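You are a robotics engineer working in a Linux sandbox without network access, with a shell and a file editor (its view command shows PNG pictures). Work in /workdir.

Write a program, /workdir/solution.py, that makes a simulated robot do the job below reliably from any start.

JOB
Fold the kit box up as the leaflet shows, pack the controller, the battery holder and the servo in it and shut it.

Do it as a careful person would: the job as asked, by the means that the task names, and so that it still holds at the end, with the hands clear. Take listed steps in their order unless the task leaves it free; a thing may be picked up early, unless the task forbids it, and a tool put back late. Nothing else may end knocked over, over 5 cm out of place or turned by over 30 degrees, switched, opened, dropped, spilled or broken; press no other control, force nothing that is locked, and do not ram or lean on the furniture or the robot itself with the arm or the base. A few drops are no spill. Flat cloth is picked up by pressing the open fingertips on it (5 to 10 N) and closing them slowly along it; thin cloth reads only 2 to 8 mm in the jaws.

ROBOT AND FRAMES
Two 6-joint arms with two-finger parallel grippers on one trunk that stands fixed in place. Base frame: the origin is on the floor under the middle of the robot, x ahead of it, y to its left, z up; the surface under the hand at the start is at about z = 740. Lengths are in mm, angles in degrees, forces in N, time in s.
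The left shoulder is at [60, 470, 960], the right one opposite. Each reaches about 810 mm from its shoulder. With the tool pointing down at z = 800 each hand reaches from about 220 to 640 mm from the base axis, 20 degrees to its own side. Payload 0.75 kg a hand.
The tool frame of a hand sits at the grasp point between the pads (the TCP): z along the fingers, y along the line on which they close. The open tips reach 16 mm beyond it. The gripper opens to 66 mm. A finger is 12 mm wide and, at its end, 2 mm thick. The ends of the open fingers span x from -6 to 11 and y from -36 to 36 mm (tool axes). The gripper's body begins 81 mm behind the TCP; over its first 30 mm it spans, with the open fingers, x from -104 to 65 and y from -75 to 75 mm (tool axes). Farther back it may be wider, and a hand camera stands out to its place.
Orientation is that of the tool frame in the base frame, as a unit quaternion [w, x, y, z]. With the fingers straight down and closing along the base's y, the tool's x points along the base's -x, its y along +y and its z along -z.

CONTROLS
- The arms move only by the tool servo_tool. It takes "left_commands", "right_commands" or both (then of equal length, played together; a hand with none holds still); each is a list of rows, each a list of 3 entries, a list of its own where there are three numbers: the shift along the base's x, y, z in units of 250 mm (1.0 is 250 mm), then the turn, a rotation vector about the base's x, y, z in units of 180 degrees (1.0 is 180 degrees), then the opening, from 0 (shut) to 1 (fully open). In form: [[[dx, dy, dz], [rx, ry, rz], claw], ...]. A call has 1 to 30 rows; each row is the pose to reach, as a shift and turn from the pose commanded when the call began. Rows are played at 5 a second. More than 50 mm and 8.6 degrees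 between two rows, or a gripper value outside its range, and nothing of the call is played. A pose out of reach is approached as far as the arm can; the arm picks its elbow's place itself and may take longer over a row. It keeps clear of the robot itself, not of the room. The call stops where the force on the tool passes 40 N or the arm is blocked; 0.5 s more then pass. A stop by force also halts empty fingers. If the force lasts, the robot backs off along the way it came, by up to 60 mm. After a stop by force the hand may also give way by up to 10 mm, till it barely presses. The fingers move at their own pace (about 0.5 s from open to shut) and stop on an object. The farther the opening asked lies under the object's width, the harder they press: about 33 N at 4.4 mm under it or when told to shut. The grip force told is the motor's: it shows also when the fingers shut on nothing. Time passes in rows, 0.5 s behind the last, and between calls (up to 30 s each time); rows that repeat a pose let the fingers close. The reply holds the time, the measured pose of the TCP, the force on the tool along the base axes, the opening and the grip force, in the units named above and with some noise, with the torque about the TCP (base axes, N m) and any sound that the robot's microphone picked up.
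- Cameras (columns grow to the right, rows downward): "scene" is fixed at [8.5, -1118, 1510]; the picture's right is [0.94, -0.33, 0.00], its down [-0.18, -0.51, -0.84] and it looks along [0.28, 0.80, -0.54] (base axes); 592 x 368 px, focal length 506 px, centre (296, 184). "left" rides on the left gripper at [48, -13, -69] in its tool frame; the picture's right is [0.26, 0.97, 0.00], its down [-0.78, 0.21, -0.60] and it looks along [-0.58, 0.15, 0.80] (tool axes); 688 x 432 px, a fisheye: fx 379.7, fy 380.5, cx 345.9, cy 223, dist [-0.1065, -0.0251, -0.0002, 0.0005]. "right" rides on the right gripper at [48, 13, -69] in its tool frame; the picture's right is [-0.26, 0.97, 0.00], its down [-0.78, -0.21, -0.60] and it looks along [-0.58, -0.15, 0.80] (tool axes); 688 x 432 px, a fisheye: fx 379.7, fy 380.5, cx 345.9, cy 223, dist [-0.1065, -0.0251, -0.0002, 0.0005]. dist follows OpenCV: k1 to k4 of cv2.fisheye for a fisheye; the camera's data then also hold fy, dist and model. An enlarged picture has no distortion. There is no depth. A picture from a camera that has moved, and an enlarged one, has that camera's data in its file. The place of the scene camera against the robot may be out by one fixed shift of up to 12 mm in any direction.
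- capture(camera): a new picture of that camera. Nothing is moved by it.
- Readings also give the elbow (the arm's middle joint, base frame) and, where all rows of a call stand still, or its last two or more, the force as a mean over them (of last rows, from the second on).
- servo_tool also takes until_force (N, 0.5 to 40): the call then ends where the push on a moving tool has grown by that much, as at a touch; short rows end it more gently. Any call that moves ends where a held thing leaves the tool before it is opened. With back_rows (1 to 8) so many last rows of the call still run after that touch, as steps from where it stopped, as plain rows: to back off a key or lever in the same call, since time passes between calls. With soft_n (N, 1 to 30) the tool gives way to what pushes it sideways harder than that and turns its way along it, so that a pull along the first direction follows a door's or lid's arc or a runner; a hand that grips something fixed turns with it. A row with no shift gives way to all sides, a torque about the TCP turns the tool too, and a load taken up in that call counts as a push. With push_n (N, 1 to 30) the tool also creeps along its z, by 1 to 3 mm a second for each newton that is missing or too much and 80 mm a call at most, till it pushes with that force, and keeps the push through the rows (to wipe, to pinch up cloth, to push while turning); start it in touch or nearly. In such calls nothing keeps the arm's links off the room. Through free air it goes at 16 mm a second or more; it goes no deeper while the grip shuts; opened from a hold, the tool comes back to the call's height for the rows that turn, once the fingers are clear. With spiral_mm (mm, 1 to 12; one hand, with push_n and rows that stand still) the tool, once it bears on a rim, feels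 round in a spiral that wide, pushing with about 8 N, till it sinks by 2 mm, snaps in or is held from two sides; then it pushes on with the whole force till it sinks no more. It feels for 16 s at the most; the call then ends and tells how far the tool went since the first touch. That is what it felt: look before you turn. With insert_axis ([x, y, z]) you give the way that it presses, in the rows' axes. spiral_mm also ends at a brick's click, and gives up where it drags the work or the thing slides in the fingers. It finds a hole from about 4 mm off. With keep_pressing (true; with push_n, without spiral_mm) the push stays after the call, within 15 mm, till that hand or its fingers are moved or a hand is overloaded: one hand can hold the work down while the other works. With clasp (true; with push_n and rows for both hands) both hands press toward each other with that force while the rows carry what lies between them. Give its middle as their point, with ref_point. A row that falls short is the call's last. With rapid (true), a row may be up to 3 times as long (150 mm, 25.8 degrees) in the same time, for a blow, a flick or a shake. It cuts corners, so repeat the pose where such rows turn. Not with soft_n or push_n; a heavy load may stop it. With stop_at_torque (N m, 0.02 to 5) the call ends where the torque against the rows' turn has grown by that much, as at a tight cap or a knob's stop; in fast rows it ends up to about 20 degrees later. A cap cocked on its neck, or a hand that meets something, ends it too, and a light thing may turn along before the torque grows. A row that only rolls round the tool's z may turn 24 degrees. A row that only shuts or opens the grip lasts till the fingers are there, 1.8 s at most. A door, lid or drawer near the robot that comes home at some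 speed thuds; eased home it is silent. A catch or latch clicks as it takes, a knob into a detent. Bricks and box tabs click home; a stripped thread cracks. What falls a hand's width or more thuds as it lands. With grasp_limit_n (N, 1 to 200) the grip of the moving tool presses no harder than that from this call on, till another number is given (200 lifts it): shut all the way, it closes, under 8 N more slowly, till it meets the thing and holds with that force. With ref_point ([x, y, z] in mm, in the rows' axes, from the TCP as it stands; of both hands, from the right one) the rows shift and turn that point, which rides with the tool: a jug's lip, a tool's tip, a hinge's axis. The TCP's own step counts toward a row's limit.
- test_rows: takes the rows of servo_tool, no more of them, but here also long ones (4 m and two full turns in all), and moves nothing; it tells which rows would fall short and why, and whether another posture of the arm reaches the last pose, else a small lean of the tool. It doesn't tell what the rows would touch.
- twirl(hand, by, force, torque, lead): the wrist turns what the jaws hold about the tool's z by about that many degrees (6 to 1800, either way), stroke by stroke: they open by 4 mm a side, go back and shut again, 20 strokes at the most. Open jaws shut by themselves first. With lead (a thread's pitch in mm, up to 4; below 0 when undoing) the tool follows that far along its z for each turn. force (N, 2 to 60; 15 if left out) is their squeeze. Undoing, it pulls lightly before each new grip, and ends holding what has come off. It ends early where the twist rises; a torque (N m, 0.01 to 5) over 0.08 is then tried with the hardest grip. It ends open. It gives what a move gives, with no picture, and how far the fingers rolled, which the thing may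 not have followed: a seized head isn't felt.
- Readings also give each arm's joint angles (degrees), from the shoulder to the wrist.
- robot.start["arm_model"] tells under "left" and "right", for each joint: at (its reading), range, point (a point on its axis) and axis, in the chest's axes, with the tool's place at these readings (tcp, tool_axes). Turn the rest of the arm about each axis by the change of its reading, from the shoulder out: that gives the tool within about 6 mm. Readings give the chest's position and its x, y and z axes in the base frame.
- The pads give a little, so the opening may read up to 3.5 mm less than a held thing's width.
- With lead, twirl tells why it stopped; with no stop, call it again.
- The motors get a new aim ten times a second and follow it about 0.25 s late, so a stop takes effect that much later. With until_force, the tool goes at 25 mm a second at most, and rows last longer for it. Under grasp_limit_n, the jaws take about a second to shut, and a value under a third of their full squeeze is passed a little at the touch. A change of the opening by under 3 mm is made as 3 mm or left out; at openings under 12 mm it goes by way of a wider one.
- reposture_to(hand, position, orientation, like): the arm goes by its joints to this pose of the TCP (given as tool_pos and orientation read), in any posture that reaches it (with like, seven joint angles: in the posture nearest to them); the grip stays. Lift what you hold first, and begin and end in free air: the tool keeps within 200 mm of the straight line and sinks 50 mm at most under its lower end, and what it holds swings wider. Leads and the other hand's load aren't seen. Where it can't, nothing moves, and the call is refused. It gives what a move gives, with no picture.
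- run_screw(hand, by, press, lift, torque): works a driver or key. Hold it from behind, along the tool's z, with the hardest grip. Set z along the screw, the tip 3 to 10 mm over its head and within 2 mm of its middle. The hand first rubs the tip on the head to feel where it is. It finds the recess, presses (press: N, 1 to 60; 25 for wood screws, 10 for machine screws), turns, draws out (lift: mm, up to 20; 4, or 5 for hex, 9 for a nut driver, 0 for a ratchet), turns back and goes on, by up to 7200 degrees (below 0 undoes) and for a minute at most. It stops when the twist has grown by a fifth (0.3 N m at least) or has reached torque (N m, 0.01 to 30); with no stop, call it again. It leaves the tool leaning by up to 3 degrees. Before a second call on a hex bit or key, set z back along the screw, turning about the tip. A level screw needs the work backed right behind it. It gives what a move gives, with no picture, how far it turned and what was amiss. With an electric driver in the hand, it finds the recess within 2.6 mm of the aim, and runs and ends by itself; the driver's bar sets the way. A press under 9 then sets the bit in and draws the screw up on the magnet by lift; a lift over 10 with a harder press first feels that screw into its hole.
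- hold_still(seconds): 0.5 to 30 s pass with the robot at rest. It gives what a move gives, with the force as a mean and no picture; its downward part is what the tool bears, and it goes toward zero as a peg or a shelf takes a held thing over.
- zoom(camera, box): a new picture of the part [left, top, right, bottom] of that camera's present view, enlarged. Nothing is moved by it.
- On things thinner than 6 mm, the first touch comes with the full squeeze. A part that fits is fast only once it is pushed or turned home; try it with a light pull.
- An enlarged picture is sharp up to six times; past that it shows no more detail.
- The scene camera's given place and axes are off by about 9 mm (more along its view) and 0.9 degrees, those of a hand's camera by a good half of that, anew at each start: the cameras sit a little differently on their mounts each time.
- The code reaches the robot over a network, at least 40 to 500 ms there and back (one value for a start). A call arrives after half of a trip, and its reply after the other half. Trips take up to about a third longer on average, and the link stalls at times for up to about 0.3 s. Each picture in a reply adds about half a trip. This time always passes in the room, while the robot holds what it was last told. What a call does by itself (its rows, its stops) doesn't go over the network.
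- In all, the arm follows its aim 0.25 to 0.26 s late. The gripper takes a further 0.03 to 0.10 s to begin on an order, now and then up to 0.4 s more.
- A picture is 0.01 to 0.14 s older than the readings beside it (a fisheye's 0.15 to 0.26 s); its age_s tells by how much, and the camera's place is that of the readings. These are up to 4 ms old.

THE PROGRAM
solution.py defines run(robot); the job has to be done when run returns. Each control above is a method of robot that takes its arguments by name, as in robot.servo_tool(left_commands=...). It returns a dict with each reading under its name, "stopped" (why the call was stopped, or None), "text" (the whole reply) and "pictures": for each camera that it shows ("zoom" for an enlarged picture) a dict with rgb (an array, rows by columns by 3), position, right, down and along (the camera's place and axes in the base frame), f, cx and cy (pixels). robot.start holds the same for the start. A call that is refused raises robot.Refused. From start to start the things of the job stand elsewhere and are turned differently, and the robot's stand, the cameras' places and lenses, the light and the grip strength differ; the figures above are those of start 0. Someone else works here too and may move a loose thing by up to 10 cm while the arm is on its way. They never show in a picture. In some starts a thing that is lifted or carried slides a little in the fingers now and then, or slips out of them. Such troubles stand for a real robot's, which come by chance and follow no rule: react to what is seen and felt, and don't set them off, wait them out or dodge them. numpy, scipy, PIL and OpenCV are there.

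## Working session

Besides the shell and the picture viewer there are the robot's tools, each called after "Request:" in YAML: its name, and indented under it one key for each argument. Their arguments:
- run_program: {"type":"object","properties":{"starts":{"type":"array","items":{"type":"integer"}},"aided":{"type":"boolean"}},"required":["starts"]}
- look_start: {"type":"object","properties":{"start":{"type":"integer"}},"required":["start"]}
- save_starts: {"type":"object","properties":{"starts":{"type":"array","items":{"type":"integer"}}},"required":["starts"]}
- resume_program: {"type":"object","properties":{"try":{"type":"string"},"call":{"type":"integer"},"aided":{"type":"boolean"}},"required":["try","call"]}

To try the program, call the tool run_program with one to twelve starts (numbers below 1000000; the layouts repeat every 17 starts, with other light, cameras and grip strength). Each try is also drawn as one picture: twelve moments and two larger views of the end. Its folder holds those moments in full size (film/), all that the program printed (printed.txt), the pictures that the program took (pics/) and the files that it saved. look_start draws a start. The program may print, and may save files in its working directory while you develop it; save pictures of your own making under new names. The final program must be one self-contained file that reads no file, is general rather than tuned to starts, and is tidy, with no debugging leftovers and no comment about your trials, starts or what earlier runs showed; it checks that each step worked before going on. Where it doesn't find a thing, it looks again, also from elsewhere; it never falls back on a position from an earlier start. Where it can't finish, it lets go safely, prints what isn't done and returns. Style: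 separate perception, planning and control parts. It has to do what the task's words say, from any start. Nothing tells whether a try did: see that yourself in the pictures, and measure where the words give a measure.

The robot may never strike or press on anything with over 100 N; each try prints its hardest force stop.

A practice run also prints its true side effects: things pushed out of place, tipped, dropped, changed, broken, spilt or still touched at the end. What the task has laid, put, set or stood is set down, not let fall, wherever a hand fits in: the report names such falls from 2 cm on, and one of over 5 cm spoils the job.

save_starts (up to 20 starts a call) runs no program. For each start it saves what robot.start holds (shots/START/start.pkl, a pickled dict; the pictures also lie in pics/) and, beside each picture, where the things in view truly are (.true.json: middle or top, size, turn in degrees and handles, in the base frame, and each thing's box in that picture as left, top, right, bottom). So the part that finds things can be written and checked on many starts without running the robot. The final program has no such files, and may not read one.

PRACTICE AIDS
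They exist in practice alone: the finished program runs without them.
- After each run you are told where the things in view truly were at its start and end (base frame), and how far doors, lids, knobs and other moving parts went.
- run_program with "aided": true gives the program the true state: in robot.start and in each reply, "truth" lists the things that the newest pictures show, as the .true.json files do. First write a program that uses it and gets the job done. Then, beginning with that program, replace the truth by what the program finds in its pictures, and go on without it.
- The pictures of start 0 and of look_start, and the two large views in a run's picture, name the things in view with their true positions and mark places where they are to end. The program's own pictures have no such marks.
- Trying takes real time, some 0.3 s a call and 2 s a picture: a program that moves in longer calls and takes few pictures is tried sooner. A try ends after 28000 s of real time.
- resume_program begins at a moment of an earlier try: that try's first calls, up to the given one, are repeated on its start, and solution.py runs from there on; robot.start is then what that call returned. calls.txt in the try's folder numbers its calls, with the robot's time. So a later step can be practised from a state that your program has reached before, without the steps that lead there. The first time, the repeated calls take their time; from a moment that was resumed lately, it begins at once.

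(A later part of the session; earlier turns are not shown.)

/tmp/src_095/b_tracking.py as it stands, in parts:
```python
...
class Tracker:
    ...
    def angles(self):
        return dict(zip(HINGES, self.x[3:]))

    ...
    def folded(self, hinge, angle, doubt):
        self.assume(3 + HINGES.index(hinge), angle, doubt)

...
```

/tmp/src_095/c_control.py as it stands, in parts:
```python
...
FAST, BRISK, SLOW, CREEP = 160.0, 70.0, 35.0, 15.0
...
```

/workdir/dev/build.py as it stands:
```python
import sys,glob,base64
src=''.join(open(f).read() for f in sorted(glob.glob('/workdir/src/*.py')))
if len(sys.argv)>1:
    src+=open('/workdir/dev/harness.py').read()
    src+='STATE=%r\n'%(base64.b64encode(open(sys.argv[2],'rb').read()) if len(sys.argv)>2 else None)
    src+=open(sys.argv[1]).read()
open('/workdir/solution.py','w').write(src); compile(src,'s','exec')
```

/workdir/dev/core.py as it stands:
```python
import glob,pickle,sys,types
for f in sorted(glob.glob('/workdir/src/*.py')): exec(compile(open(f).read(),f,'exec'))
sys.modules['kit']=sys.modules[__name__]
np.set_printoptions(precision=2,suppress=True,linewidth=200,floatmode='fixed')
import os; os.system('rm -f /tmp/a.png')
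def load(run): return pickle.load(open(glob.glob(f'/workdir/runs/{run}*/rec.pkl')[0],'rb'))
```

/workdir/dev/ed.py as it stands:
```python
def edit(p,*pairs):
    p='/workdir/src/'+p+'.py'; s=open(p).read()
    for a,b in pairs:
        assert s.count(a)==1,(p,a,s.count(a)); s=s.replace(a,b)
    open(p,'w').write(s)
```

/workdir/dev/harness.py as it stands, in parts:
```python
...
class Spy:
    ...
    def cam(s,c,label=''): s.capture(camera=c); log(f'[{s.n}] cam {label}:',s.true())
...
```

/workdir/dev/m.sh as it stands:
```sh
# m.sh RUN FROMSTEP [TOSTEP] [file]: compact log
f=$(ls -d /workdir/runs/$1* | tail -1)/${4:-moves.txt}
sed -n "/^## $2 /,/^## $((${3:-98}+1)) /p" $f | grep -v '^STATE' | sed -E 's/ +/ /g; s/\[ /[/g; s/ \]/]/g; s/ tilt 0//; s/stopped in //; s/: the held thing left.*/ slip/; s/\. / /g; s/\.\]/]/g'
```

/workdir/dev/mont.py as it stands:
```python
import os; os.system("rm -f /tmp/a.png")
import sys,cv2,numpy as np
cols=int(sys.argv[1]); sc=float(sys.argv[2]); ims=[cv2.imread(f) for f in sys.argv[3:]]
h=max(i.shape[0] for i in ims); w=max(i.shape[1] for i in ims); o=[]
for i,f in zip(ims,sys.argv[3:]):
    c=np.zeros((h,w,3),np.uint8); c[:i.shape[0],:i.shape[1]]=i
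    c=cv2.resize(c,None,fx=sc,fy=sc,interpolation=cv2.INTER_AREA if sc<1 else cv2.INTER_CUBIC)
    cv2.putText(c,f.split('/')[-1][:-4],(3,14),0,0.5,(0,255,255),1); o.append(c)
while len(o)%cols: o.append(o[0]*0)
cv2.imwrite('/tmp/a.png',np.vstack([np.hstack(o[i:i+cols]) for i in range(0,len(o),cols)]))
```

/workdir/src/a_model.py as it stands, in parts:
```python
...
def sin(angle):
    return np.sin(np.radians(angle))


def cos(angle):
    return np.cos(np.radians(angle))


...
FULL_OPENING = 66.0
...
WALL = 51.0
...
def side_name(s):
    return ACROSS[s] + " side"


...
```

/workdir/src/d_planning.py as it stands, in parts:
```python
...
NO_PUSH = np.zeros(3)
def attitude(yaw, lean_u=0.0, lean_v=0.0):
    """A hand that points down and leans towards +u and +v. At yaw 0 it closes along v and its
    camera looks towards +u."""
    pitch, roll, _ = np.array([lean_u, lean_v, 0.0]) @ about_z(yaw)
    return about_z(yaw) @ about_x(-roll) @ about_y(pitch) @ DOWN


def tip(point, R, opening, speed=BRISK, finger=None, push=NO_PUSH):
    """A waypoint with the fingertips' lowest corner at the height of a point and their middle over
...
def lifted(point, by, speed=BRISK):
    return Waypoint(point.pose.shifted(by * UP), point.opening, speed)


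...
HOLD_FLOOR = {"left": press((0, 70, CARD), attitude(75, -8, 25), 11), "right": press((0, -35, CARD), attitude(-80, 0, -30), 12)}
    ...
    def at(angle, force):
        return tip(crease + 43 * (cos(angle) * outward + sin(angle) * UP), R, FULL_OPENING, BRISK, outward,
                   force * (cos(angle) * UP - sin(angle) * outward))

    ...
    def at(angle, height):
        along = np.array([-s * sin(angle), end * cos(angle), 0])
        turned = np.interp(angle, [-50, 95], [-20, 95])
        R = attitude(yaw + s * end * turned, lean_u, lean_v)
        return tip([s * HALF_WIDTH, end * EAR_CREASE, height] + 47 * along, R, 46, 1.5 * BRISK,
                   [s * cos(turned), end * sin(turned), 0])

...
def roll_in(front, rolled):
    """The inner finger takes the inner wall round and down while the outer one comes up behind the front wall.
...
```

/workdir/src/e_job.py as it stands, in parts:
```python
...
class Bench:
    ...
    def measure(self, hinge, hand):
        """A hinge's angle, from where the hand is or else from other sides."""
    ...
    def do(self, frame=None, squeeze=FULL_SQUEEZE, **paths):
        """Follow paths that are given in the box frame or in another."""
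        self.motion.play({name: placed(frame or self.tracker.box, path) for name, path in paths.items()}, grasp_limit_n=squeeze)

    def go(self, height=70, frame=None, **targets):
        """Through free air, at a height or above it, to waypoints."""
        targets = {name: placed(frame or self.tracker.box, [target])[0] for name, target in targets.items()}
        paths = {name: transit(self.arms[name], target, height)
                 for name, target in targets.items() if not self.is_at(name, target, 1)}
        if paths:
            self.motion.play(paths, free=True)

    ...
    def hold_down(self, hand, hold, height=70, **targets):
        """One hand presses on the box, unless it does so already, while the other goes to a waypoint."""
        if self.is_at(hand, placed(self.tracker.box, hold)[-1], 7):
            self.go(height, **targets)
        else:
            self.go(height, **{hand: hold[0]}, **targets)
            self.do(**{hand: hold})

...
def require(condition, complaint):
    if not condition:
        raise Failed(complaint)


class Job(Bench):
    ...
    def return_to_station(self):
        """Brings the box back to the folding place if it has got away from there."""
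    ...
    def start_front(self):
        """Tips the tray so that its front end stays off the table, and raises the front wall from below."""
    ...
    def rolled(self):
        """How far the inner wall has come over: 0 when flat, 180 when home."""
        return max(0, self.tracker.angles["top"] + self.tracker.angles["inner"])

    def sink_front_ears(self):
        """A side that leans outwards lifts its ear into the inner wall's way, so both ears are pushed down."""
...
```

```bash
cd /workdir && python3 dev/mont.py 2 1 runs/097_start302/c106_left.jpg runs/097_start302/c121_left.jpg runs/097_start302/c122_right.jpg runs/097_start302/c131_left.jpg; for r in runs/096_* runs/097_*; do echo $r; sh dev/m.sh $(basename $r) 10 10 | grep -A3 -E "l~ \[-?[0-9]+ (19|20|21)[0-9] [67][0-9]\].*w4[45]" | head -4; done
```

```text
runs/096_start211
 93 t261 l~ [2 200 69] e [1.6 -0.1 -0.1] F [3 -2 5] w44.8 0N
 !! 95 row 16 (left hand) slip
 95 t270 l [1 75 26] e [0.8 1.9 1.1] F [3 -5 1] w28.7 2N
 96 t273 l [1 79 21] e [1.1 -0.6 6.3] F [-9 11 11] w18.9 33N
runs/096_start212
 114 t270 l~ [0 202 68] e [-0.1 0.1 -0.1] F [3 -1 6] w44.7 0N
 !! 116 row 16 (left hand) slip
 116 t278 l [1 76 26] e [0.8 3 1.8] F [11 -13 1] w30.2 2N
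 117 t281 l [2 81 21] e [2.1 0.9 6.1] F [-10 13 10] w18.8 31N
runs/096_start213
 102 t259 l~ [0 200 69] e [0.5 -0.9 0.8] F [3 -1 6] w44.6 0N
 !! 104 row 16 (left hand) slip
 104 t268 l [0 75 28] e [0.4 1.2 3.6] F [2 -2 1] w29.2 2N
 105 t270 l [1 79 21] e [1.1 -1.2 5.9] F [-5 8 11] w20.5 30N
runs/096_start214
 152 t357 l~ [-1 201 69] e [-0.9 0.7 0.6] F [3 -3 6] w44.9 0N
 !! 153 row 10 (left hand): the force on the tool passed its limit at 40 N (the readings are from after the []
 153 t360 l [7 196 47] e [0 0 0] F [6 -3 2] w44.9 0N
 154 t362 l [0 207 50] e [-3.7 2.3 -9.8] F [13 -8 -10] w64.9 0N
runs/096_start215
 108 t263 l~ [1 201 68] e [0.8 0.2 -0.6] F [1 0 5] w45.1 0N
 !! 110 row 16 (left hand) slip
 110 t272 l [3 80 26] e [3.4 6.2 1.6] F [2 -1 3] w22.2 8N
 111 t275 l [4 80 22] e [4.1 0.2 7.3] F [-7 14 12] w20.0 32N
runs/096_start216
 114 t297 l~ [-2 201 72] e [-1.8 -0 3.1] F [3 0 6] w44.7 0N
 116 t306 l [1 73 29] e [1.3 -0.6 4.1] F [-15 16 9] w29.5 5N
 117 t309 l [2 78 26] e [2.3 -2.1 11.1] F [-13 15 9] w18.9 24N
 117 t309 r [2 -35 5] e [1.8 -0.1 -0] F [-1 -3 19] w0.0 18N
runs/096_start217
 131 t319 l~ [1 199 69] e [0.7 -0.6 0] F [4 -2 5] w45.0 0N
 !! 133 row 16 (left hand) slip
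 133 t327 l [2 77 27] e [2.3 3.6 2.7] F [-2 2 1] w27.0 4N
 134 t330 l [2 80 20] e [2.1 -0.2 5.5] F [-10 13 8] w20.1 29N
runs/096_start223
 85 t230 l~ [0 200 69] e [0.5 -0.9 0.9] F [2 -2 6] w45.5 0N
 !! 87 row 16 (left hand) slip
 87 t239 l [3 75 29] e [2.6 1.8 4.7] F [-6 7 0] w28.9 3N
 88 t242 l [3 80 24] e [3.4 -0.4 9] F [-2 4 16] w19.5 32N
runs/097_start300
 126 t287 l~ [2 201 68] e [1.5 -0.4 0.4] F [2 -1 6] w44.7 0N
 128 t296 l [0 74 26] e [-0.1 0.8 1.7] F [-6 10 8] w28.6 2N
 129 t298 l [1 78 23] e [1.1 -1.8 8.4] F [-8 11 12] w18.5 30N
 129 t298 r [3 -36 4] e [2.7 -0.9 -1.7] F [6 2 18] w0.0 24N
runs/097_start302
 113 t292 l~ [1 200 69] e [1.2 0.7 -0.5] F [3 -2 5] w44.8 0N
 115 t300 l [0 77 23] e [-0.4 4.1 -1.7] F [-18 22 7] w29.8 3N
 116 t303 l [4 85 22] e [3.8 5.3 7.2] F [-3 7 17] w1.9 33N
 116 t303 r [4 -36 5] e [4.1 -1.4 -0.2] F [-3 -8 22] w0.0 26N
runs/097_start303
 86 t236 l~ [0 201 68] e [0.2 0.1 -0.6] F [2 -1 5] w44.9 0N
 !! 88 row 16 (left hand) slip
 88 t244 l [1 76 29] e [0.7 2.7 4.2] F [3 -4 1] w27.6 5N
 89 t247 l [3 80 22] e [2.9 -0.5 7.6] F [-13 19 13] w19.5 30N
runs/097_start304
 97 t247 l~ [1 201 68] e [0.9 -0.1 -0.3] F [3 -1 5] w45.4 0N
 !! 99 row 16 (left hand) slip
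 99 t255 l [2 76 28] e [2.1 2.7 3.9] F [2 -3 0] w29.6 1N
 100 t258 l [2 80 22] e [2.4 -0.4 7.2] F [-2 4 10] w19.5 33N
runs/097_start306
 114 t267 l~ [2 203 68] e [2 1.2 0.9] F [2 -1 5] w45.2 0N
 !! 116 row 16 (left hand) slip
 116 t275 l [1 75 26] e [1.5 1.9 1.9] F [6 -9 2] w29.6 3N
 117 t278 l [2 80 23] e [2.5 -0.5 8.2] F [-12 14 15] w18.0 22N
runs/097_start308
 84 t215 l~ [2 200 70] e [1.6 -0.8 2.1] F [4 -1 6] w45.0 0N
 !! 86 row 16 (left hand) slip
 86 t223 l [2 78 29] e [1.6 4.2 4.7] F [9 -11 5] w26.8 7N
 87 t226 l [4 81 23] e [3.8 0.7 7.6] F [-18 22 12] w18.6 22N
runs/097_start310
 123 t272 l~ [1 201 68] e [1.2 -1.3 0.8] F [2 0 5] w45.3 0N
 125 t280 l [0 75 28] e [0.2 1.2 3.6] F [-9 13 8] w30.1 2N
 !! 126 row 2 (left hand) slip
 127 t284 l [2 78 29] e [1.9 -1.9 14] F [-19 24 19] w16.4 26N
runs/097_start317
 102 t261 l~ [0 202 67] e [-0.5 1.4 -1.1] F [-1 1 4] w45.6 0N
 !! 104 row 16 (left hand) slip
 104 t270 l [1 75 29] e [1.1 2 4.5] F [7 -10 4] w27.3 6N
 105 t272 l [3 79 23] e [2.9 -1.1 8.5] F [-1 0 14] w19.8 22N
```

View /tmp/a.png

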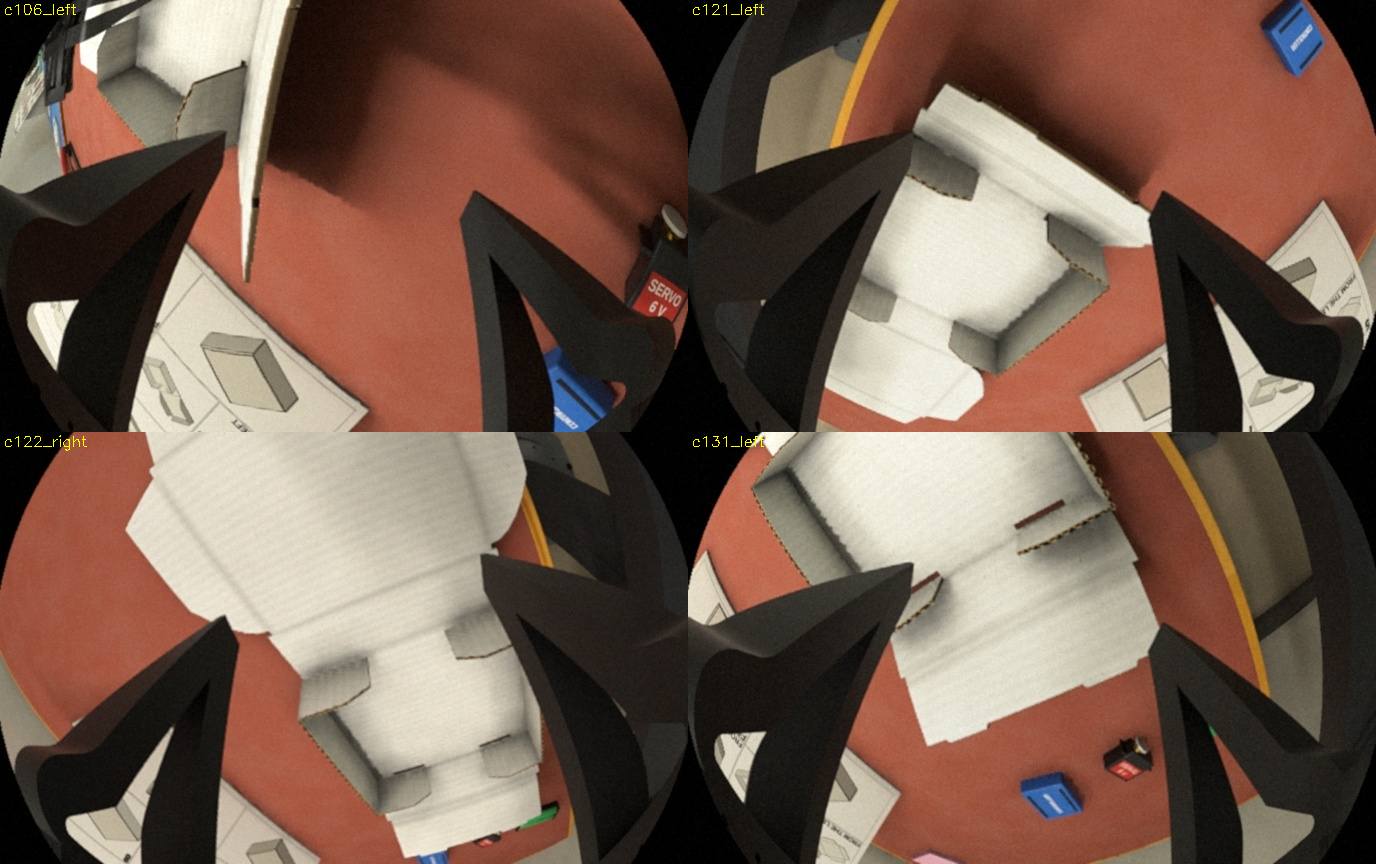

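```bash
cd /workdir && cat dev/m.sh; cat dev/exp.py; sed -n 1,200p dev/harness.py 2>/dev/null || ls dev; grep -n "^ 1[01][0-9] " runs/097_start302/moves.txt | cut -c1-220
```

```text
# m.sh RUN FROMSTEP [TOSTEP] [file]: compact log
f=$(ls -d /workdir/runs/$1* | tail -1)/${4:-moves.txt}
sed -n "/^## $2 /,/^## $((${3:-98}+1)) /p" $f | grep -v '^STATE' | sed -E 's/ +/ /g; s/\[ /[/g; s/ \]/]/g; s/ tilt 0//; s/stopped in //; s/: the held thing left.*/ slip/; s/\. / /g; s/\.\]/]/g'
def exp(j,r): todo(j,0,retry=True)


import pickle, base64, traceback, sys, types, time
np.set_printoptions(precision=1, suppress=True, linewidth=200)
def tname(n): return 'kit box '+{'front':'front wall','top':'wall top','inner':'inner wall','back':'back wall','flap':'lid flap'}.get(n,n.replace('far','left').replace('near','right').replace('wing','lid wing'))
def short(n): return ''.join(w[0] for w in n.split()) if ' ' in n else n
_log=open('log.txt','w'); _ml=open('moves.txt','w')
def log(*a): print(*a,file=_log,flush=True); print(*a,file=_ml,flush=True)
STD=('stopped','text','t','truth','pictures','chest position','chest axes','taken')
PICS=[]; LOOKS=[]; J=[None]
class Spy:
    def __init__(s,robot): s.n=0; s.t=0; s.attach(robot); s.scene={**robot.start['pictures']['scene'],'rgb':np.zeros((4,4,3))}
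    def attach(s,robot): s.r=robot; s.start=robot.start; s.Refused=robot.Refused; s.truth=robot.start.get('truth')
    def __getstate__(s): return dict(n=s.n,t=s.t,scene=s.scene)
    def __setstate__(s,d): s.__dict__.update(d)
    def __getattr__(s,name):
        if name.startswith('__'): raise AttributeError(name)
        def f(**kw):
            r=getattr(s.r,name)(**kw); s.n+=1; s.truth=r.get('truth'); s.t=r.get('t',s.t)
            if 'left_force' in r: s.lastr=r
            odd=[f'{k}: {v}' for k,v in r.items() if k not in STD and not k.startswith(('left_','right_')) and 'joints allow' not in k and 'times' not in k and not k.startswith('stop') and 'mean' not in k]
            if r['stopped'] or odd: log('  !!',s.n,(r['stopped'] or '')[:110],str(odd)[:200])
            for c,p in r['pictures'].items(): PICS.append((s.n,kw.get('camera'),p,s.truth)); cv2.imwrite(f'c{s.n:03d}_{c}.jpg',p['rgb'][...,::-1])
            return r
        return f
    def true(s):
        t={x['name']:x for x in s.truth or []}; b=t.get('kit box')
        return (f"box {b['centre']} {wrap(b['yaw']+180):.0f} tilt {b['tilt']} ".replace('.0','') if b else '')+' '.join(f"{short(h)}={t[tname(h)]['now']:.0f}" for h in HINGES if tname(h) in t and abs(t[tname(h)]['now'])>1.5)
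    def snap(s,label,at=(0,0,25),size=330):
        pic=Picture('scene',s.scene); d=pic.told.local(J[0].tracker.box.apply(at)); u,v=pic.project(d); w=size/2*pic.focal[0]/d[2]
        s.zoom(camera='scene',box=[int(max(0,u-w)),int(max(0,v-w*.62)),int(min(592,u+w)),int(min(368,v+w*.62))]); log(f'[{s.n}] snap {label}:',s.true())
    def cam(s,c,label=''): s.capture(camera=c); log(f'[{s.n}] cam {label}:',s.true())
_m=types.ModuleType('kit'); sys.modules['kit']=_m
def register():
    for k,v in list(globals().items()):
        if isinstance(v,type) and v.__module__==Pose.__init__.__module__ or isinstance(v,type) and issubclass(v,tuple) and hasattr(v,'_fields'):
            v.__module__='kit'; setattr(_m,k,v)
_update=Tracker.update
def _upd(s,picture,*a,**k):
    before=(s.x.copy(),s.P.copy()); t0=time.process_time(); ok=_update(s,picture,*a,**k); r=J[0].robot; t={x['name']:x for x in r.truth or []}; b=t.get('kit box')
    LOOKS.append(dict(n=r.n,x=before[0],P=before[1],after=s.x.copy(),ok=ok,sense=J[0].arms[picture.camera].sense,push=J[0].arms[picture.camera].push))
    log(f'[{r.n}] look {picture.camera[0]} {"ok" if ok else "FAIL"} {s.sighting.count} {s.sighting.support:.2f}',s.place,('T%d,%d,%d'%(*b['centre'][:2],wrap(b['yaw']+180)) if b else ''),' '.join(f"{short(h)}={a:.0f}"+('?' if s.doubt(h)>3 else '')+(f"/{t[tname(h)]['now']:.0f}" if tname(h) in t else '') for i,(h,a) in enumerate(s.angles.items()) if before[1][3+i,3+i]>4 or (tname(h) in t and abs(t[tname(h)]['now']-a)>3)))
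    return ok
Tracker.update=_upd
_rows=Arm.rows; SAMP={}
def _r(s,samples): SAMP.setdefault(s.name,[]).extend(samples); return _rows(s,samples)
Arm.rows=_r
_play=Motion.play; MOVES=[]
def _p(s,paths,free=False,**o):
    SAMP.clear()
    try: return _play(s,paths,free,**o)
    finally:
        B=J[0].tracker.box; r=s.robot
        MOVES.append(dict(n=r.n,x=J[0].tracker.x.copy(),s={n:[(p.p,p.R,g) for p,g,_ in SAMP.get(n,[(a.goal,a.opening,0)])] for n,a in s.arms.items()}))
        for n in paths:
            a=s.arms[n]; print(f'  {r.n} t{r.t:.0f} {n[0]}{"~" if free else " "}',B.local(a.pose.p).round().astype(int),'e',(a.pose.p-a.goal.p)@B.R,'F',(a.force@B.R).round().astype(int),f'w{a.width:.1f}',f"{getattr(r,'__dict__').get('lastr',{}).get(n+'_finger_force',0):.0f}N",file=_ml,flush=True)
Motion.play=_p
def save(name):
    j=J[0]; keep,j.postures=j.postures,{}; pickle.dump(j,open(f'state_{name}.pkl','wb')); j.postures=keep; log('STATE',name,'call',j.robot.n,'t',j.robot.t)
def run(robot):
    register()
    if STATE: j=pickle.loads(base64.b64decode(STATE)); j.robot.attach(robot)
    else: j=Job(Spy(robot))
    J[0]=j; T=j.tracker
    j.__dict__.setdefault('dropped',set()); j.postures=dict(PARTS)
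    if len(T.x)<3+len(HINGES)+2*len(Calibration.SPREAD):
        T.x=np.insert(T.x,3,0); T.P=np.insert(np.insert(T.P,3,0,0),3,0,1); T.P[3,3]=.01; T.parts={n:slice(v.start+1,v.stop+1) for n,v in T.parts.items()}
    try: exp(j,j.robot)
    except Exception: log(*[f"{f.name}:{f.lineno}" for f in traceback.extract_tb(sys.exc_info()[2])[2:]],repr(sys.exc_info()[1])[:200])
    pickle.dump(dict(pics=PICS,looks=LOOKS,moves=MOVES,cal=j.calibrations),open('rec.pkl','wb'))
def todo(j,a=0,b=99,retry=False):
    for k,(title,step) in list(enumerate(j.steps()))[a:b]:
        log('##',k,title)
        if retry: assert j.attempt(title,step)
        else: step()
        save(str(k+1))
    log('END',j.robot.true())
_scan=Job.scan
def _sc(s,picture):
    seen=_scan(s,picture); t={x['name']:x for x in s.robot.truth or []}
    if seen: print(f'[{s.robot.n}] scan',*[f"{n[:4]}{p[:3].round().astype(int)}"+('/%d,%d,%d'%(*t[n]['centre'][:2],wrap(t[n]['yaw']+90*(n=='servo'),180)) if n in t else '') for n,p in seen.items()],file=_ml,flush=True)
    return seen
Job.scan=_sc
_note=Arm.note
def _n(s,reply): _note(s,reply); s.force=np.array(reply[s.name+'_force'])
Arm.note=_n
```

```bash
cd /workdir && grep STATE runs/097_start302/log.txt; grep STATE runs/096_start214/log.txt | sed -n 10p; sh dev/m.sh 096_start214 10 10 | cut -c1-150; cat > dev/e1.py <<'E'
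def exp(j,r):
    j.return_to_station()
    j.start_front()
    j.sink_front_ears()
    r.cam('left','after sink')
    path = roll_in(j.tracker.angles["front"], j.rolled())
    j.hold_down("right", HOLD_FLOOR["right"], 110, left=path[0])
    r.cam('left','above start')
    for k in range(1,10):
        j.do(left=path[k:k+1]); r.cam('left','wp%d'%k)
E
python3 dev/build.py dev/e1.py runs/097_start302/state_10.pkl
```

```text
STATE 1 call 10 t 11.6
STATE 2 call 21 t 33.5
STATE 3 call 28 t 48.0
STATE 4 call 35 t 63.0
STATE 5 call 60 t 127.1
STATE 6 call 72 t 162.9
STATE 7 call 78 t 183.0
STATE 8 call 85 t 203.9
STATE 9 call 91 t 223.5
STATE 10 call 96 t 241.0
STATE 10 call 135 t 308.6
## 10 roll in the front wall
 136 t312 l~ [-94 55 71] e [-0.8 0.4 -0.7] F [11 -12 -8] w30.4 0N
 138 t322 l [-94 45 104] e [-0.8 0.3 -1.6] F [-3 2 -10] w29.8 0N
 139 t325 l~ [1 181 86] e [1 -0.9 1.6] F [4 -2 4] w65.9 0N
 140 t328 l [1 155 26] e [0.9 -0.3 0.5] F [-14 9 6] w65.9 0N
 141 t330 r~ [-1 -34 24] e [-0.8 0.6 -1] F [-7 -8 7] w0.0 16N
 142 t331 r [-2 -35 5] e [-1.7 0.2 -0.6] F [-8 -9 22] w0.0 15N
 143 t336 l [1 115 91] e [0.7 -0.3 -2.3] F [17 -11 -6] w65.9 0N
 144 t337 l~ [3 199 69] e [2.8 -0.2 -0.4] F [15 -8 -8] w65.9 0N
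[145] look l ok 55 0.51 [405.1 -58.5 -6.1] T408,-57,-6 front=39/38 back=7/8 ns=87/85
 146 t342 l~ [46 80 72] e [-1.8 -0.5 -0] F [4 -5 4] w36.3 0N
 147 t344 l [47 82 36] e [-1 1.3 -1.8] F [-10 12 7] w2.1 22N
 148 t347 l [49 81 69] e [0.8 0.9 -2] F [-3 2 -8] w36.1 0N
 149 t349 l~ [-49 80 71] e [-0.6 0 -0.4] F [12 -18 -7] w36.1 0N
 150 t351 l [-47 82 37] e [0.7 1.8 -0.1] F [0 2 7] w2.3 22N
 151 t354 l [-48 79 71] e [-0.2 -1 -0.5] F [-1 2 -9] w35.9 0N
 152 t357 l~ [-1 201 69] e [-0.9 0.7 0.6] F [3 -3 6] w44.9 0N
 !! 153 row 10 (left hand): the force on the tool passed its limit at 40 N (the readings are from after the []
 153 t360 l [7 196 47] e [0 0 0] F [6 -3 2] w44.9 0N
 154 t362 l [0 207 50] e [-3.7 2.3 -9.8] F [13 -8 -10] w64.9 0N
 154 t362 r [0 -44 13] e [-0.1 -1.4 -5.7] F [9 10 -11] w0.0 16N
 155 t363 l [-4 218 53] e [-2.2 2.8 -9.2] F [13 -7 -9] w64.9 0N
 155 t363 r [1 -52 21] e [0.1 -1.2 -4.9] F [9 11 -10] w0.0 16N
 156 t365 l [-14 241 77] e [-2.8 1.3 -8.5] F [13 -7 -8] w64.9 0N
 156 t365 r [1 -72 51] e [-0.4 -0.6 -4.3] F [10 11 -10] w0.0 16N
 157 t369 l~ [-60 168 162] e [-1.9 3.8 -7.6] F [-10 11 -1] w64.9 0N
 157 t369 r~ [-16 -237 165] e [-1.2 -1.5 -4.6] F [12 10 -2] w65.9 0N
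[158] look l ok 202 0.74 [407.4 -60 -7.2] T410,-58,-7 front=45?/28 top=45?/3 inner=45?/4
[159] look r ok 185 0.71 [406.1 -60.2 -7.3] T410,-58,-7 front=12/28 top=32?/3 inner=31?/4
[160] look l ok 248 0.83 [405.5 -60 -7.2] T410,-58,-7 front=8/28 top=25?/3 inner=13?/4
 161 t376 l~ [-1 233 153] e [-0.8 -1.2 -0.3] F [-17 10 -2] w64.9 0N
[162] look l ok 180 0.69 [405.5 -59.6 -7.2] T410,-58,-7 front=8/28 top=25?/3 inner=13?/4
 163 t379 l~ [-59 211 152] e [-1.1 -0.3 -1.2] F [17 -12 -1] w64.9 0N
[164] look l ok 174 0.73 [405.5 -59.5 -7.2] T410,-58,-7 front=8/28 top=26?/3 inner=13?/4
 165 t381 l~ [-84 155 153] e [-2.6 1.7 -0.3] F [-13 14 -2] w64.9 0N
[166] look l ok 151 0.81 [405.3 -59.2 -7.3] T410,-58,-7 front=10/28 top=23?/3 inner=12?/4
 167 t384 l~ [-58 96 152] e [-0.8 0.5 -1.1] F [-17 19 -3] w64.9 0N
[168] look l ok 111 0.85 [404.9 -59.2 -7.2] T410,-58,-7 front=13/28 top=23?/3 inner=9?/4
 169 t387 l~ [-59 163 169] e [2 -0.7 -1.3] F [14 -13 -2] w64.9 0N
 170 t391 r~ [0 -115 15] e [-0.5 0.5 1.2] F [2 3 5] w0.0 17N
 170 t391 l~ [-90 57 70] e [1.4 1.8 -1.2] F [3 -3 5] w30.0 0N
 171 t392 r [0 -116 3] e [-0.5 -0.9 -0.6] F [0 1 16] w0.0 16N
 173 t403 l [-91 45 106] e [0.6 -0 0.9] F [-2 2 -9] w30.0 0N
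 174 t405 l~ [1 182 84] e [0.6 0.1 -0.9] F [3 -2 5] w65.9 0N
 175 t408 l [-1 155 25] e [-1.4 -0.3 -0.3] F [-14 9 6] w65.9 0N
 176 t410 r~ [0 -34 26] e [-0.4 1.2 1] F [-6 -7 6] w0.0 17N
 177 t411 r [-1 -34 5] e [-1.5 0.8 -0.7] F [-4 -5 20] w0.0 17N
 178 t416 l [-1 116 91] e [-0.8 0.8 -1.9] F [19 -12 -6] w65.9 0N
 179 t418 l~ [-2 199 69] e [-2.2 0.1 -0.7] F [15 -7 -8] w65.9 0N
[180] look l FAIL 24 0.24 [404.9 -59.2 -7.2] T410,-58,-7 front=35?/39 top=23?/4 inner=9?/5 back=9?/6 ns=90/83
 181 t424 l~ [-57 166 111] e [0.3 1 -0] F [-14 14 -1] w65.9 0N
[182] look l ok 162 0.73 [405.6 -58.8 -7.2] T410,-58,-7 front=26/39 top=25?/4 inner=6?/5 back=5/6 ns=90/83
 183 t428 l~ [-2 194 64] e [-2.4 0.1 0.2] F [3 -3 6] w48.1 0N
 !! 184 row 27 (left hand) slip
 184 t435 l [-2 74 25] e [-1.7 0.8 0.9] F [-3 5 0] w27.9 4N
 185 t437 l [0 78 21] e [0.2 -2.3 6.4] F [-8 9 13] w20.8 21N
 185 t437 r [-1 -35 4] e [-1.1 0.2 -1] F [-7 -6 20] w0.0 17N
 186 t444 l [-1 84 12] e [-1 0.9 -0.4] F [-18 21 8] w8.4 22N
 186 t444 r [-1 -35 4] e [-0.8 0.2 -1] F [-5 -5 22] w0.0 18N
 187 t445 r [-3 -39 38] e [-3.4 -4 -5.6] F [7 8 -9] w0.0 17N
 !! 188 ['heard: click, click']
 188 t449 l [-3 84 85] e [-3.1 0.6 -5.9] F [-2 2 -9] w65.9 0N
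 189 t452 l~ [-3 82 67] e [-2.6 1 -8.7] F [-1 1 3] w37.0 0N
 190 t454 l [-1 82 54] e [-1.4 1 -0.6] F [7 -7 17] w0.0 18N
 191 t455 l [0 79 80] e [0.1 -2.2 4.1] F [-2 2 -9] w0.0 17N
## 11 see that the back ears are still in
```

Request:
resume_program:
  try: "097_start302"
  call: 96
  aided: true

```text
start 302: the program ran to its end; ended at 309 s after 37 calls; force stops 0; side effects: kit box is still touched; kit box roll is still touched; kit box inner is still touched; picture: runs/098_start302/film.png
truly, at the start (base frame, mm): kit box middle [450.0, -150.0, 741.0], turned -172.0 degrees; controller middle [568.0, 126.0, 750.0], turned -56.0 degrees; kit box inside top [450.0, -152.0, 743.0], turned -172.0 degrees; battery holder middle [332.0, 142.0, 750.0], turned 161.0 degrees; servo middle [419.0, 123.0, 750.0], turned 102.0 degrees; kit box back wall middle [466.0, -261.0, 741.0], turned to -0.0 degrees (shut 90.0, open 0.0); kit box right back ear middle [350.0, -277.0, 741.0], turned to 0.0 degrees (shut 90.0, open 0.0); kit box right side middle [334.0, -167.0, 741.0], turned to 0.0 degrees (shut 90.0, open 0.0); kit box lid middle [481.0, -367.0, 741.0], turned to 0.0 degrees (shut 90.0, open 0.0); kit box right lid wing middle [376.0, -385.0, 741.0], turned to 0.0 degrees (shut 90.0, open 0.0); kit box left back ear middle [581.0, -244.0, 741.0], turned to 0.0 degrees (shut 90.0, open 0.0); kit box left side middle [566.0, -133.0, 741.0], turned to 0.0 degrees (shut 90.0, open 0.0); kit box front wall middle [434.0, -39.0, 741.0], turned to -0.0 degrees (shut 90.0, open 0.0); kit box right front ear middle [318.0, -55.0, 741.0], turned to -0.0 degrees (shut 90.0, open 0.0); kit box inner wall middle [425.0, 18.0, 741.0], turned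 to -0.0 degrees (shut 90.0, open 0.0); kit box left lid wing middle [587.0, -355.0, 741.0], turned to 0.0 degrees (shut 90.0, open 0.0)
truly, at the end (base frame, mm): kit box middle [400.0, -61.0, 741.0], turned 173.0 degrees; controller middle [521.0, 273.0, 750.0], turned -101.0 degrees; kit box inside top [400.0, -62.0, 743.0], turned 173.0 degrees; servo middle [415.0, 260.0, 750.0], turned 102.0 degrees; kit box inner wall middle [415.0, 59.0, 816.0], turned to 9.2 degrees (shut 90.0, open 0.0); kit box wall top middle [414.0, 52.0, 789.0], turned to 7.7 degrees (shut 90.0, open 0.0); kit box front wall middle [412.0, 38.0, 764.0], turned to 59.6 degrees (shut 90.0, open 0.0); kit box back wall middle [386.0, -172.0, 745.0], turned to 7.8 degrees (shut 90.0, open 0.0); kit box left back ear middle [452.0, -150.0, 766.0], turned to 91.1 degrees (shut 90.0, open 0.0); kit box right front ear middle [348.0, 30.0, 768.0], turned to 88.0 degrees (shut 90.0, open 0.0); kit box right back ear middle [327.0, -135.0, 768.0], turned to 90.9 degrees (shut 90.0, open 0.0); kit box left front ear middle [471.0, 15.0, 766.0], turned to 88.7 degrees (shut 90.0, open 0.0); kit box left side middle [490.0, -72.0, 767.0], turned to 91.8 degrees (shut 90.0, open 0.0); kit box right side middle [309.0, -50.0, 767.0], turned to 88.5 degrees (shut 90.0, open 0.0); kit box lid middle [374.0, -278.0, 757.0], turned to -1.9 degrees (shut 90.0, open 0.0); kit box left lid wing middle [479.0, -294.0, 757.0], turned to 0.2 degrees (shut 90.0, open 0.0)
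truly, parts that move: kit box back wall turns from 90 (shut) to 0 (open) degrees: -0 at the start, -1 to 31.2 on the way, 7.8 at the end; kit box right back ear turns from 90 (shut) to 0 (open) degrees: 0 at the start, -37.4 to 155.5 on the way, 90.9 at the end; kit box right side turns from 90 (shut) to 0 (open) degrees: 0 at the start, 0 to 149 on the way, 88.5 at the end; kit box lid turns from 90 (shut) to 0 (open) degrees: 0 at the start, -1.9 to 0.8 on the way, -1.9 at the end; kit box right lid wing turns from 90 (shut) to 0 (open) degrees: 0 at the start, 0 to 0.2 on the way, 0.2 at the end; kit box left back ear turns from 90 (shut) to 0 (open) degrees: 0 at the start, -64.7 to 156.2 on the way, 91.1 at the end; kit box left side turns from 90 (shut) to 0 (open) degrees: 0 at the start, 0 to 157.9 on the way, 91.8 at the end; kit box front wall turns from 90 (shut) to 0 (open) degrees: -0 at the start, -0 to 60.6 on the way, 59.6 at the end
```

```bash
cd /workdir && sed -E 's/ +/ /g; s/box \[.*tilt 0//' runs/098_start302/moves.txt | cut -c1-170; cd runs/098_start302; python3 ../../dev/mont.py 4 0.6 $(ls c1[1-3]*_left.jpg)
```

```text
 97 t244 l~ [-93 55 72] e [ 1.4 -0.5 -0.2] F [ 9 -10 -7] w30.4 0N
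 99 t256 l [-94 45 105] e [ 0.3 0.5 -1.1] F [-2 3 -7] w29.8 0N
 100 t259 l~ [ -2 182 86] e [-2.2 0.3 1.7] F [ 4 -2 5] w65.9 0N
 101 t261 l [ -2 156 28] e [-2.2 0.5 2.4] F [-13 8 5] w65.9 0N
 102 t264 r~ [ 3 -35 28] e [3.4 0.5 2.7] F [-5 -7 6] w0.0 26N
 103 t265 r [ 2 -33 6] e [2.5 1.7 0.2] F [ 0 -3 24] w0.0 26N
 104 t270 l [ 1 115 91] e [ 1. 0.1 -2.1] F [ 17 -10 -6] w65.9 0N
 105 t272 l~ [ 2 201 71] e [2.1 1.6 1. ] F [15 -7 -6] w65.9 0N
[106] look l ok 83 0.65 [403.4 -56. -5.9] T398,-59,-6 front=40/38 back=8/8
 107 t276 l~ [46 80 74] e [-2.4 -0.6 1.5] F [ 4 -5 4] w35.7 0N
 108 t279 l [46 80 37] e [-2. 0.3 -0.1] F [ 0 -3 9] w2.3 33N
 109 t282 l [48 80 69] e [ 0. -0.1 -3.2] F [-2 4 -8] w35.9 0N
 110 t284 l~ [-50 79 70] e [-1.6 -0.8 -1.9] F [ 12 -16 -6] w35.9 0N
 111 t286 l [-47 81 36] e [ 0.6 1.3 -0.7] F [0 1 6] w2.1 33N
 112 t289 l [-48 82 69] e [-0.4 1.3 -1.9] F [-2 4 -8] w35.7 0N
[113] cam after sink:  front=28 back=8 fs=92 ffe=88 fbe=91 ns=88 nfe=88 nbe=91
 114 t293 l~ [ 0 199 68] e [ 0. 0.1 -1.8] F [ 1 -1 4] w44.6 0N
[115] cam above start:  front=28 back=8 fs=92 ffe=88 fbe=91 ns=88 nfe=88 nbe=91
 116 t295 l [ 0 201 39] e [ 0.4 2.1 -0.7] F [1 1 6] w44.5 0N
[117] cam wp1:  front=27 back=8 fs=92 ffe=88 fbe=91 ns=88 nfe=88 nbe=91
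 118 t297 l [ 3 200 39] e [ 3.1 14.8 -1. ] F [-22 27 16] w42.9 0N
[119] cam wp2:  front=27 back=8 lid=-2 fs=92 ffe=88 fbe=91 ns=88 nfe=88 nbe=91
 120 t299 l [ 6 173 60] e [5.9 4.4 8.1] F [-5 9 2] w44.5 0N
[121] cam wp3:  front=23 top=23 inner=25 back=8 lid=-2 fs=92 ffe=88 fbe=91 ns=88 nfe=88 nbe=91
 122 t300 l [ 1 147 70] e [ 0.7 -1.9 8.9] F [-8 4 -2] w44.6 0N
[123] cam wp4:  front=30 top=6 inner=8 back=8 lid=-2 fs=92 ffe=88 fbe=91 ns=88 nfe=88 nbe=91
 124 t302 l [ 0 127 66] e [ 0.2 -0.9 -1.2] F [-12 9 3] w44.6 0N
[125] cam wp5:  front=37 top=7 inner=9 back=8 lid=-2 fs=92 ffe=88 fbe=91 ns=88 nfe=88 nbe=91
 126 t304 l [ 0 106 69] e [ 0. -0.3 -0.6] F [-13 12 2] w44.8 1N
[127] cam wp6:  front=53 top=8 inner=9 back=8 lid=-2 fs=92 ffe=89 fbe=91 ns=88 nfe=88 nbe=91
 128 t305 l [-1 97 69] e [-0.8 -2.9 -2.3] F [-13 12 2] w44.8 0N
[129] cam wp7:  front=60 top=8 inner=9 back=8 lid=-2 fs=92 ffe=89 fbe=91 ns=88 nfe=88 nbe=91
 130 t307 l [-3 93 65] e [-2.6 -2.2 -5.3] F [-14 13 2] w49.0 1N
[131] cam wp8:  front=60 top=8 inner=9 back=8 lid=-2 fs=92 ffe=89 fbe=91 ns=88 nfe=88 nbe=91
 132 t309 l [-3 91 62] e [-3.3 -0.4 -7.1] F [-14 14 4] w53.4 1N
[133] cam wp9:  front=60 top=8 inner=9 back=8 lid=-2 fs=92 ffe=89 fbe=91 ns=88 nfe=88 nbe=91
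```

View /tmp/a.png

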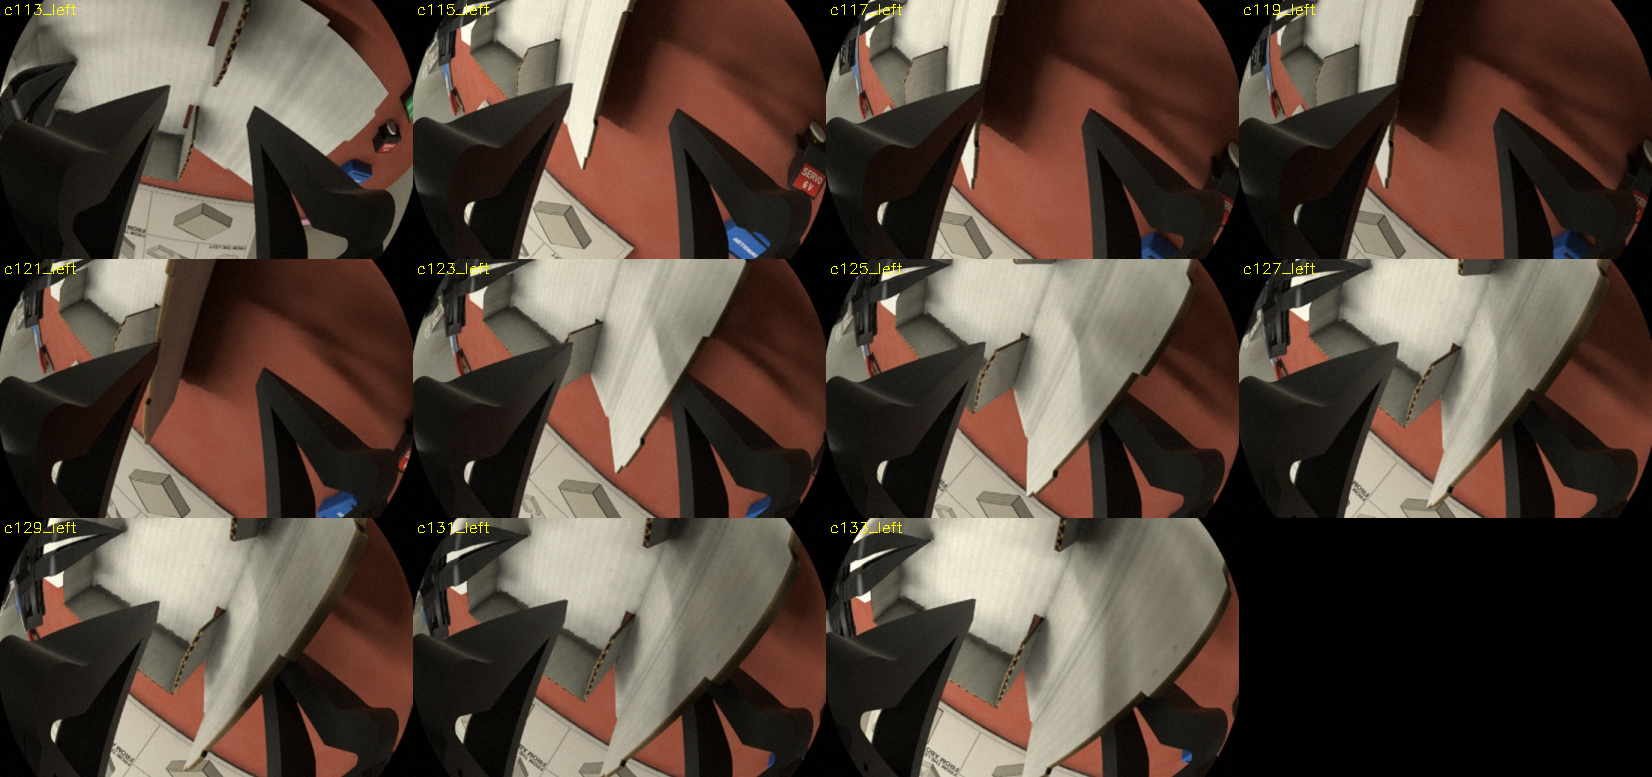

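```bash
cd /workdir/dev && cat ev.py | head -60; python3 - <<'E'
from ed import edit
edit('d_planning',
('''    It strokes away from the two creases, so that the first folds fully and forces the ears down."""''',
 '''    It starts well under the wall and strokes away from the two creases, so that the first folds fully."""'''),
('''        opening = np.interp(rolled, [20, 90], [45, FULL_OPENING]) if rolled < 100 else (behind - point[1]) / cos(lean)
''','''        opening = (np.interp(front + rolled, [15, 45, 107, 177], [15, 45, 45, FULL_OPENING]) if rolled < 100
                   else (behind - point[1]) / cos(lean))
'''),
('''    slack = (WALL - 22) * max(0.0, sin(79 - front - rolled))
    start = at(front, rolled, 22, slack + 14)._replace(push=NO_PUSH)
    rise = [at(front + part * (86 - front), rolled + part * 14, 22, slack * (1 - part))._replace(speed=BRISK)
            for part in np.linspace(0, 1, 5)]
''','''    low = max(front - 8, 15)
    slack = (WALL - 22) * max(0.0, sin(79 - low - rolled))
    start = at(low, rolled, 22, slack + 14)._replace(push=NO_PUSH)
    rise = [at(low + part * (86 - low), rolled + part * 14, 22, slack * (1 - part))._replace(speed=BRISK)
            for part in np.linspace(0, 1, 6)]
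'''),
('return [lifted(start, 30), start] + rise','return [lifted(start, 40), start] + rise'))
edit('e_job',
('''        self.go(0, left=roll_in(40, 0)[0]._replace(opening=FULL_OPENING))
''','''        self.go(0, left=BEFORE_FRONT)
'''),
('''            self.tracker.folded(side_name(s), 90, 2)

''','''            self.tracker.folded(side_name(s), 90, 2)
        self.tracker.folded("front", self.tracker.angles["front"] - 6, 7)
        require(self.measure("front", "left") >= 20, "it has sunk back")

'''),
('''        for hinge in ("front", "top", "inner"):
            self.tracker.folded(hinge, 45, 20)
''','''        for hinge, angle, doubt in (("front", 45, 16), ("top", 20, 12), ("inner", 40, 32)):
            self.tracker.folded(hinge, angle, doubt)
'''))
edit('d_planning',('''def roll_in(front, rolled):''','''BEFORE_FRONT = tip((0, 200, 70), attitude(0, -10, 35), FULL_OPENING)


def roll_in(front, rolled):'''))
E
cd ..; grep -n "^def tip" -A 12 src/*.py; grep -n "^def transit" -A 25 src/*.py; grep -n "^def lifted" -A 4 src/*.py
```

```text
# ev.py out.pkl RUN...: redo all looks from their recorded priors
from core import *
from multiprocessing import Pool
def tname(n): return 'kit box '+{'front':'front wall','top':'wall top','inner':'inner wall','back':'back wall','flap':'lid flap'}.get(n,n.replace('far','left').replace('near','right').replace('wing','lid wing'))
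def one(run):
    rec=load(run); out={}
    for L in rec['looks']:
        n=L['n']; _,c,p,truth=[x for x in rec['pics'] if x[0]==n][0]
        cal=rec['cal']; T=Tracker(cal); T.x,T.P=L['x'].copy(),L['P'].copy()
        for name,part in T.parts.items(): cal[name].errors=T.x[part].copy()
        t={x['name']:x for x in truth}; b=t.get('kit box')
        if b and abs(b['tilt']-T.x[3])>8: continue
        unsure=[h for h in HINGES if T.doubt(h)>4]
        ok=T.update(Picture(c,p)); s=T.sighting
        out[run,n]=dict(c=c,ok=ok,count=s.count,support=s.support,dp=T.place-np.r_[b['centre'][:2],wrap(b['yaw']+180)] if b else None,
            ang={h:(T.angles[h]-t[tname(h)]['now'] if T.doubt(h)<=4 else None) for h in unsure if tname(h) in t})
    return out
cv2.setNumThreads(1)
res={}
for o in Pool(2).map(one,sys.argv[2:]): res.update(o)
pickle.dump(res,open(sys.argv[1],'wb'))
S=np.array([r['support'] for r in res.values()]); A=[a for r in res.values() for a in r['ang'].values()]; E=np.abs([a for a in A if a is not None])
print(len(S),'looks; fails',sum(not r['ok'] for r in res.values()),'support pct',np.percentile(S,[2,10,25,50]),'angles seen',len(E),'of',len(A),'err pct',np.percentile(E,[50,90,97,100]))
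src/d_planning.py:18:def tip(point, R, opening, speed=BRISK, finger=None, push=NO_PUSH):
src/d_planning.py-19-    """A waypoint with the fingertips' lowest corner at the height of a point and their middle over
src/d_planning.py-20-    it; with finger, a direction, only the fingertip on that side counts."""
src/d_planning.py-21-    sides = [-1, 1] if finger is None else [np.sign(R[:, 1] @ finger)]
src/d_planning.py-22-    middle = R @ [0, np.mean(sides) * opening / 2, 0]
src/d_planning.py-23-    lowest = min(R[2] @ [x, s * (opening / 2 + y), 0] for s in sides for x in (-4.8, 5.0) for y in (0, 2.35))
src/d_planning.py-24-    return Waypoint(Pose(np.subtract(point, [middle[0], middle[1], lowest]), R), opening, speed, np.asarray(push, float))
src/d_planning.py-25-
src/d_planning.py-26-
src/d_planning.py-27-def placed(frame, path):
src/d_planning.py-28-    """A path given in a frame, in that frame's parent."""
src/d_planning.py-29-    return [point._replace(pose=frame @ point.pose, push=frame.R @ point.push) for point in path]
src/d_planning.py-30-
--
src/d_planning.py:165:def tip_tray(side_angle, top, R):
src/d_planning.py-166-    """A hand takes the near side and tips the tray up about the back crease and part of the way back."""
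src/d_planning.py-167-    grip = tip((-HALF_WIDTH - 34 * cos(side_angle), 55, 34), about_y(side_angle - 90) @ R, 30, SLOW)
src/d_planning.py-168-    crease = PANELS["back"].crease
src/d_planning.py-169-    arc = [Waypoint(Pose(crease + about_x(angle) @ (grip.pose.p - crease), grip.pose.R), 0, BRISK,
src/d_planning.py-170-                    about_x(angle + 15) @ UP * angle / 16)
src/d_planning.py-171-           for angle in (0, *np.linspace(0, top, 6), top, top, *np.linspace(top, 12, 5))]
src/d_planning.py-172-    loose = arc[-1]._replace(opening=30)
src/d_planning.py-173-    return [lifted(grip, 35), grip] + dwell(arc[0], 0.6) + arc + dwell(loose, 0.6) + [lifted(loose, 40)]
src/d_planning.py-174-
src/d_planning.py-175-
src/d_planning.py-176-def roll_point(front, rolled, radius):
src/d_planning.py-177-    """A point on the inner wall's outside, with the front wall at one angle and the rest rolled over it by another."""
src/d_planning.py:40:def transit(arm, target, height):
src/d_planning.py-41-    """In the base frame: up to a height over the table, across and down to the target. The hand
src/d_planning.py-42-    turns as it would by its joints, which keeps them within their ranges."""
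src/d_planning.py-43-    start, end = (pose.shifted(UP * max(0, TABLE_Z + height - pose.p[2])) for pose in (arm.goal, target.pose))
src/d_planning.py-44-    first, last = arm.calibration.joints(start), arm.calibration.joints(end)
src/d_planning.py-45-    count = 1 + int(np.abs(last - first).max() / 35)
src/d_planning.py-46-    across = [Pose(start.p + part * (end.p - start.p), arm.calibration.hand(first + part * (last - first)).R)
src/d_planning.py-47-              for part in np.arange(1, count + 1) / count]
src/d_planning.py-48-    path = [Waypoint(start, arm.opening, FAST)] * int(start.p[2] > arm.goal.p[2])
src/d_planning.py-49-    return path + [Waypoint(pose, target.opening, FAST) for pose in across + [target.pose] * int(end.p[2] > target.pose.p[2])]
src/d_planning.py-50-
src/d_planning.py-51-
src/d_planning.py-52-def rim_points(angles):
src/d_planning.py-53-    frames = panel_frames(angles)
src/d_planning.py-54-    return np.vstack([frames[name].apply(RIMS.points[RIMS.panel == k][::2]) for k, name in enumerate(HINGES)])
src/d_planning.py-55-
src/d_planning.py-56-
src/d_planning.py-57-def carry(grip, start, end, angles, room):
src/d_planning.py-58-    """In the base frame: the path of a hand that holds the box by a grip from one place to another,
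src/d_planning.py-59-    swerving where the leaflet is in the way."""
src/d_planning.py-60-    rims = rim_points(angles)
src/d_planning.py-61-    places = np.linspace(start, end, 2 + int(max(abs(end[2] - start[2]) / 7, np.linalg.norm(end - start) / 40)))
src/d_planning.py-62-    for place in places[1:-1]:
src/d_planning.py-63-        place[0] -= np.clip(14 - room.clearance(on_table(place).apply(rims)).min(), 0, 35)
src/d_planning.py-64-    return [placed(on_table(place), [grip])[0] for place in places]
src/d_planning.py-65-
src/d_planning.py:32:def lifted(point, by, speed=BRISK):
src/d_planning.py-33-    return Waypoint(point.pose.shifted(by * UP), point.opening, speed)
src/d_planning.py-34-
src/d_planning.py-35-
src/d_planning.py-36-def dwell(point, seconds):
```

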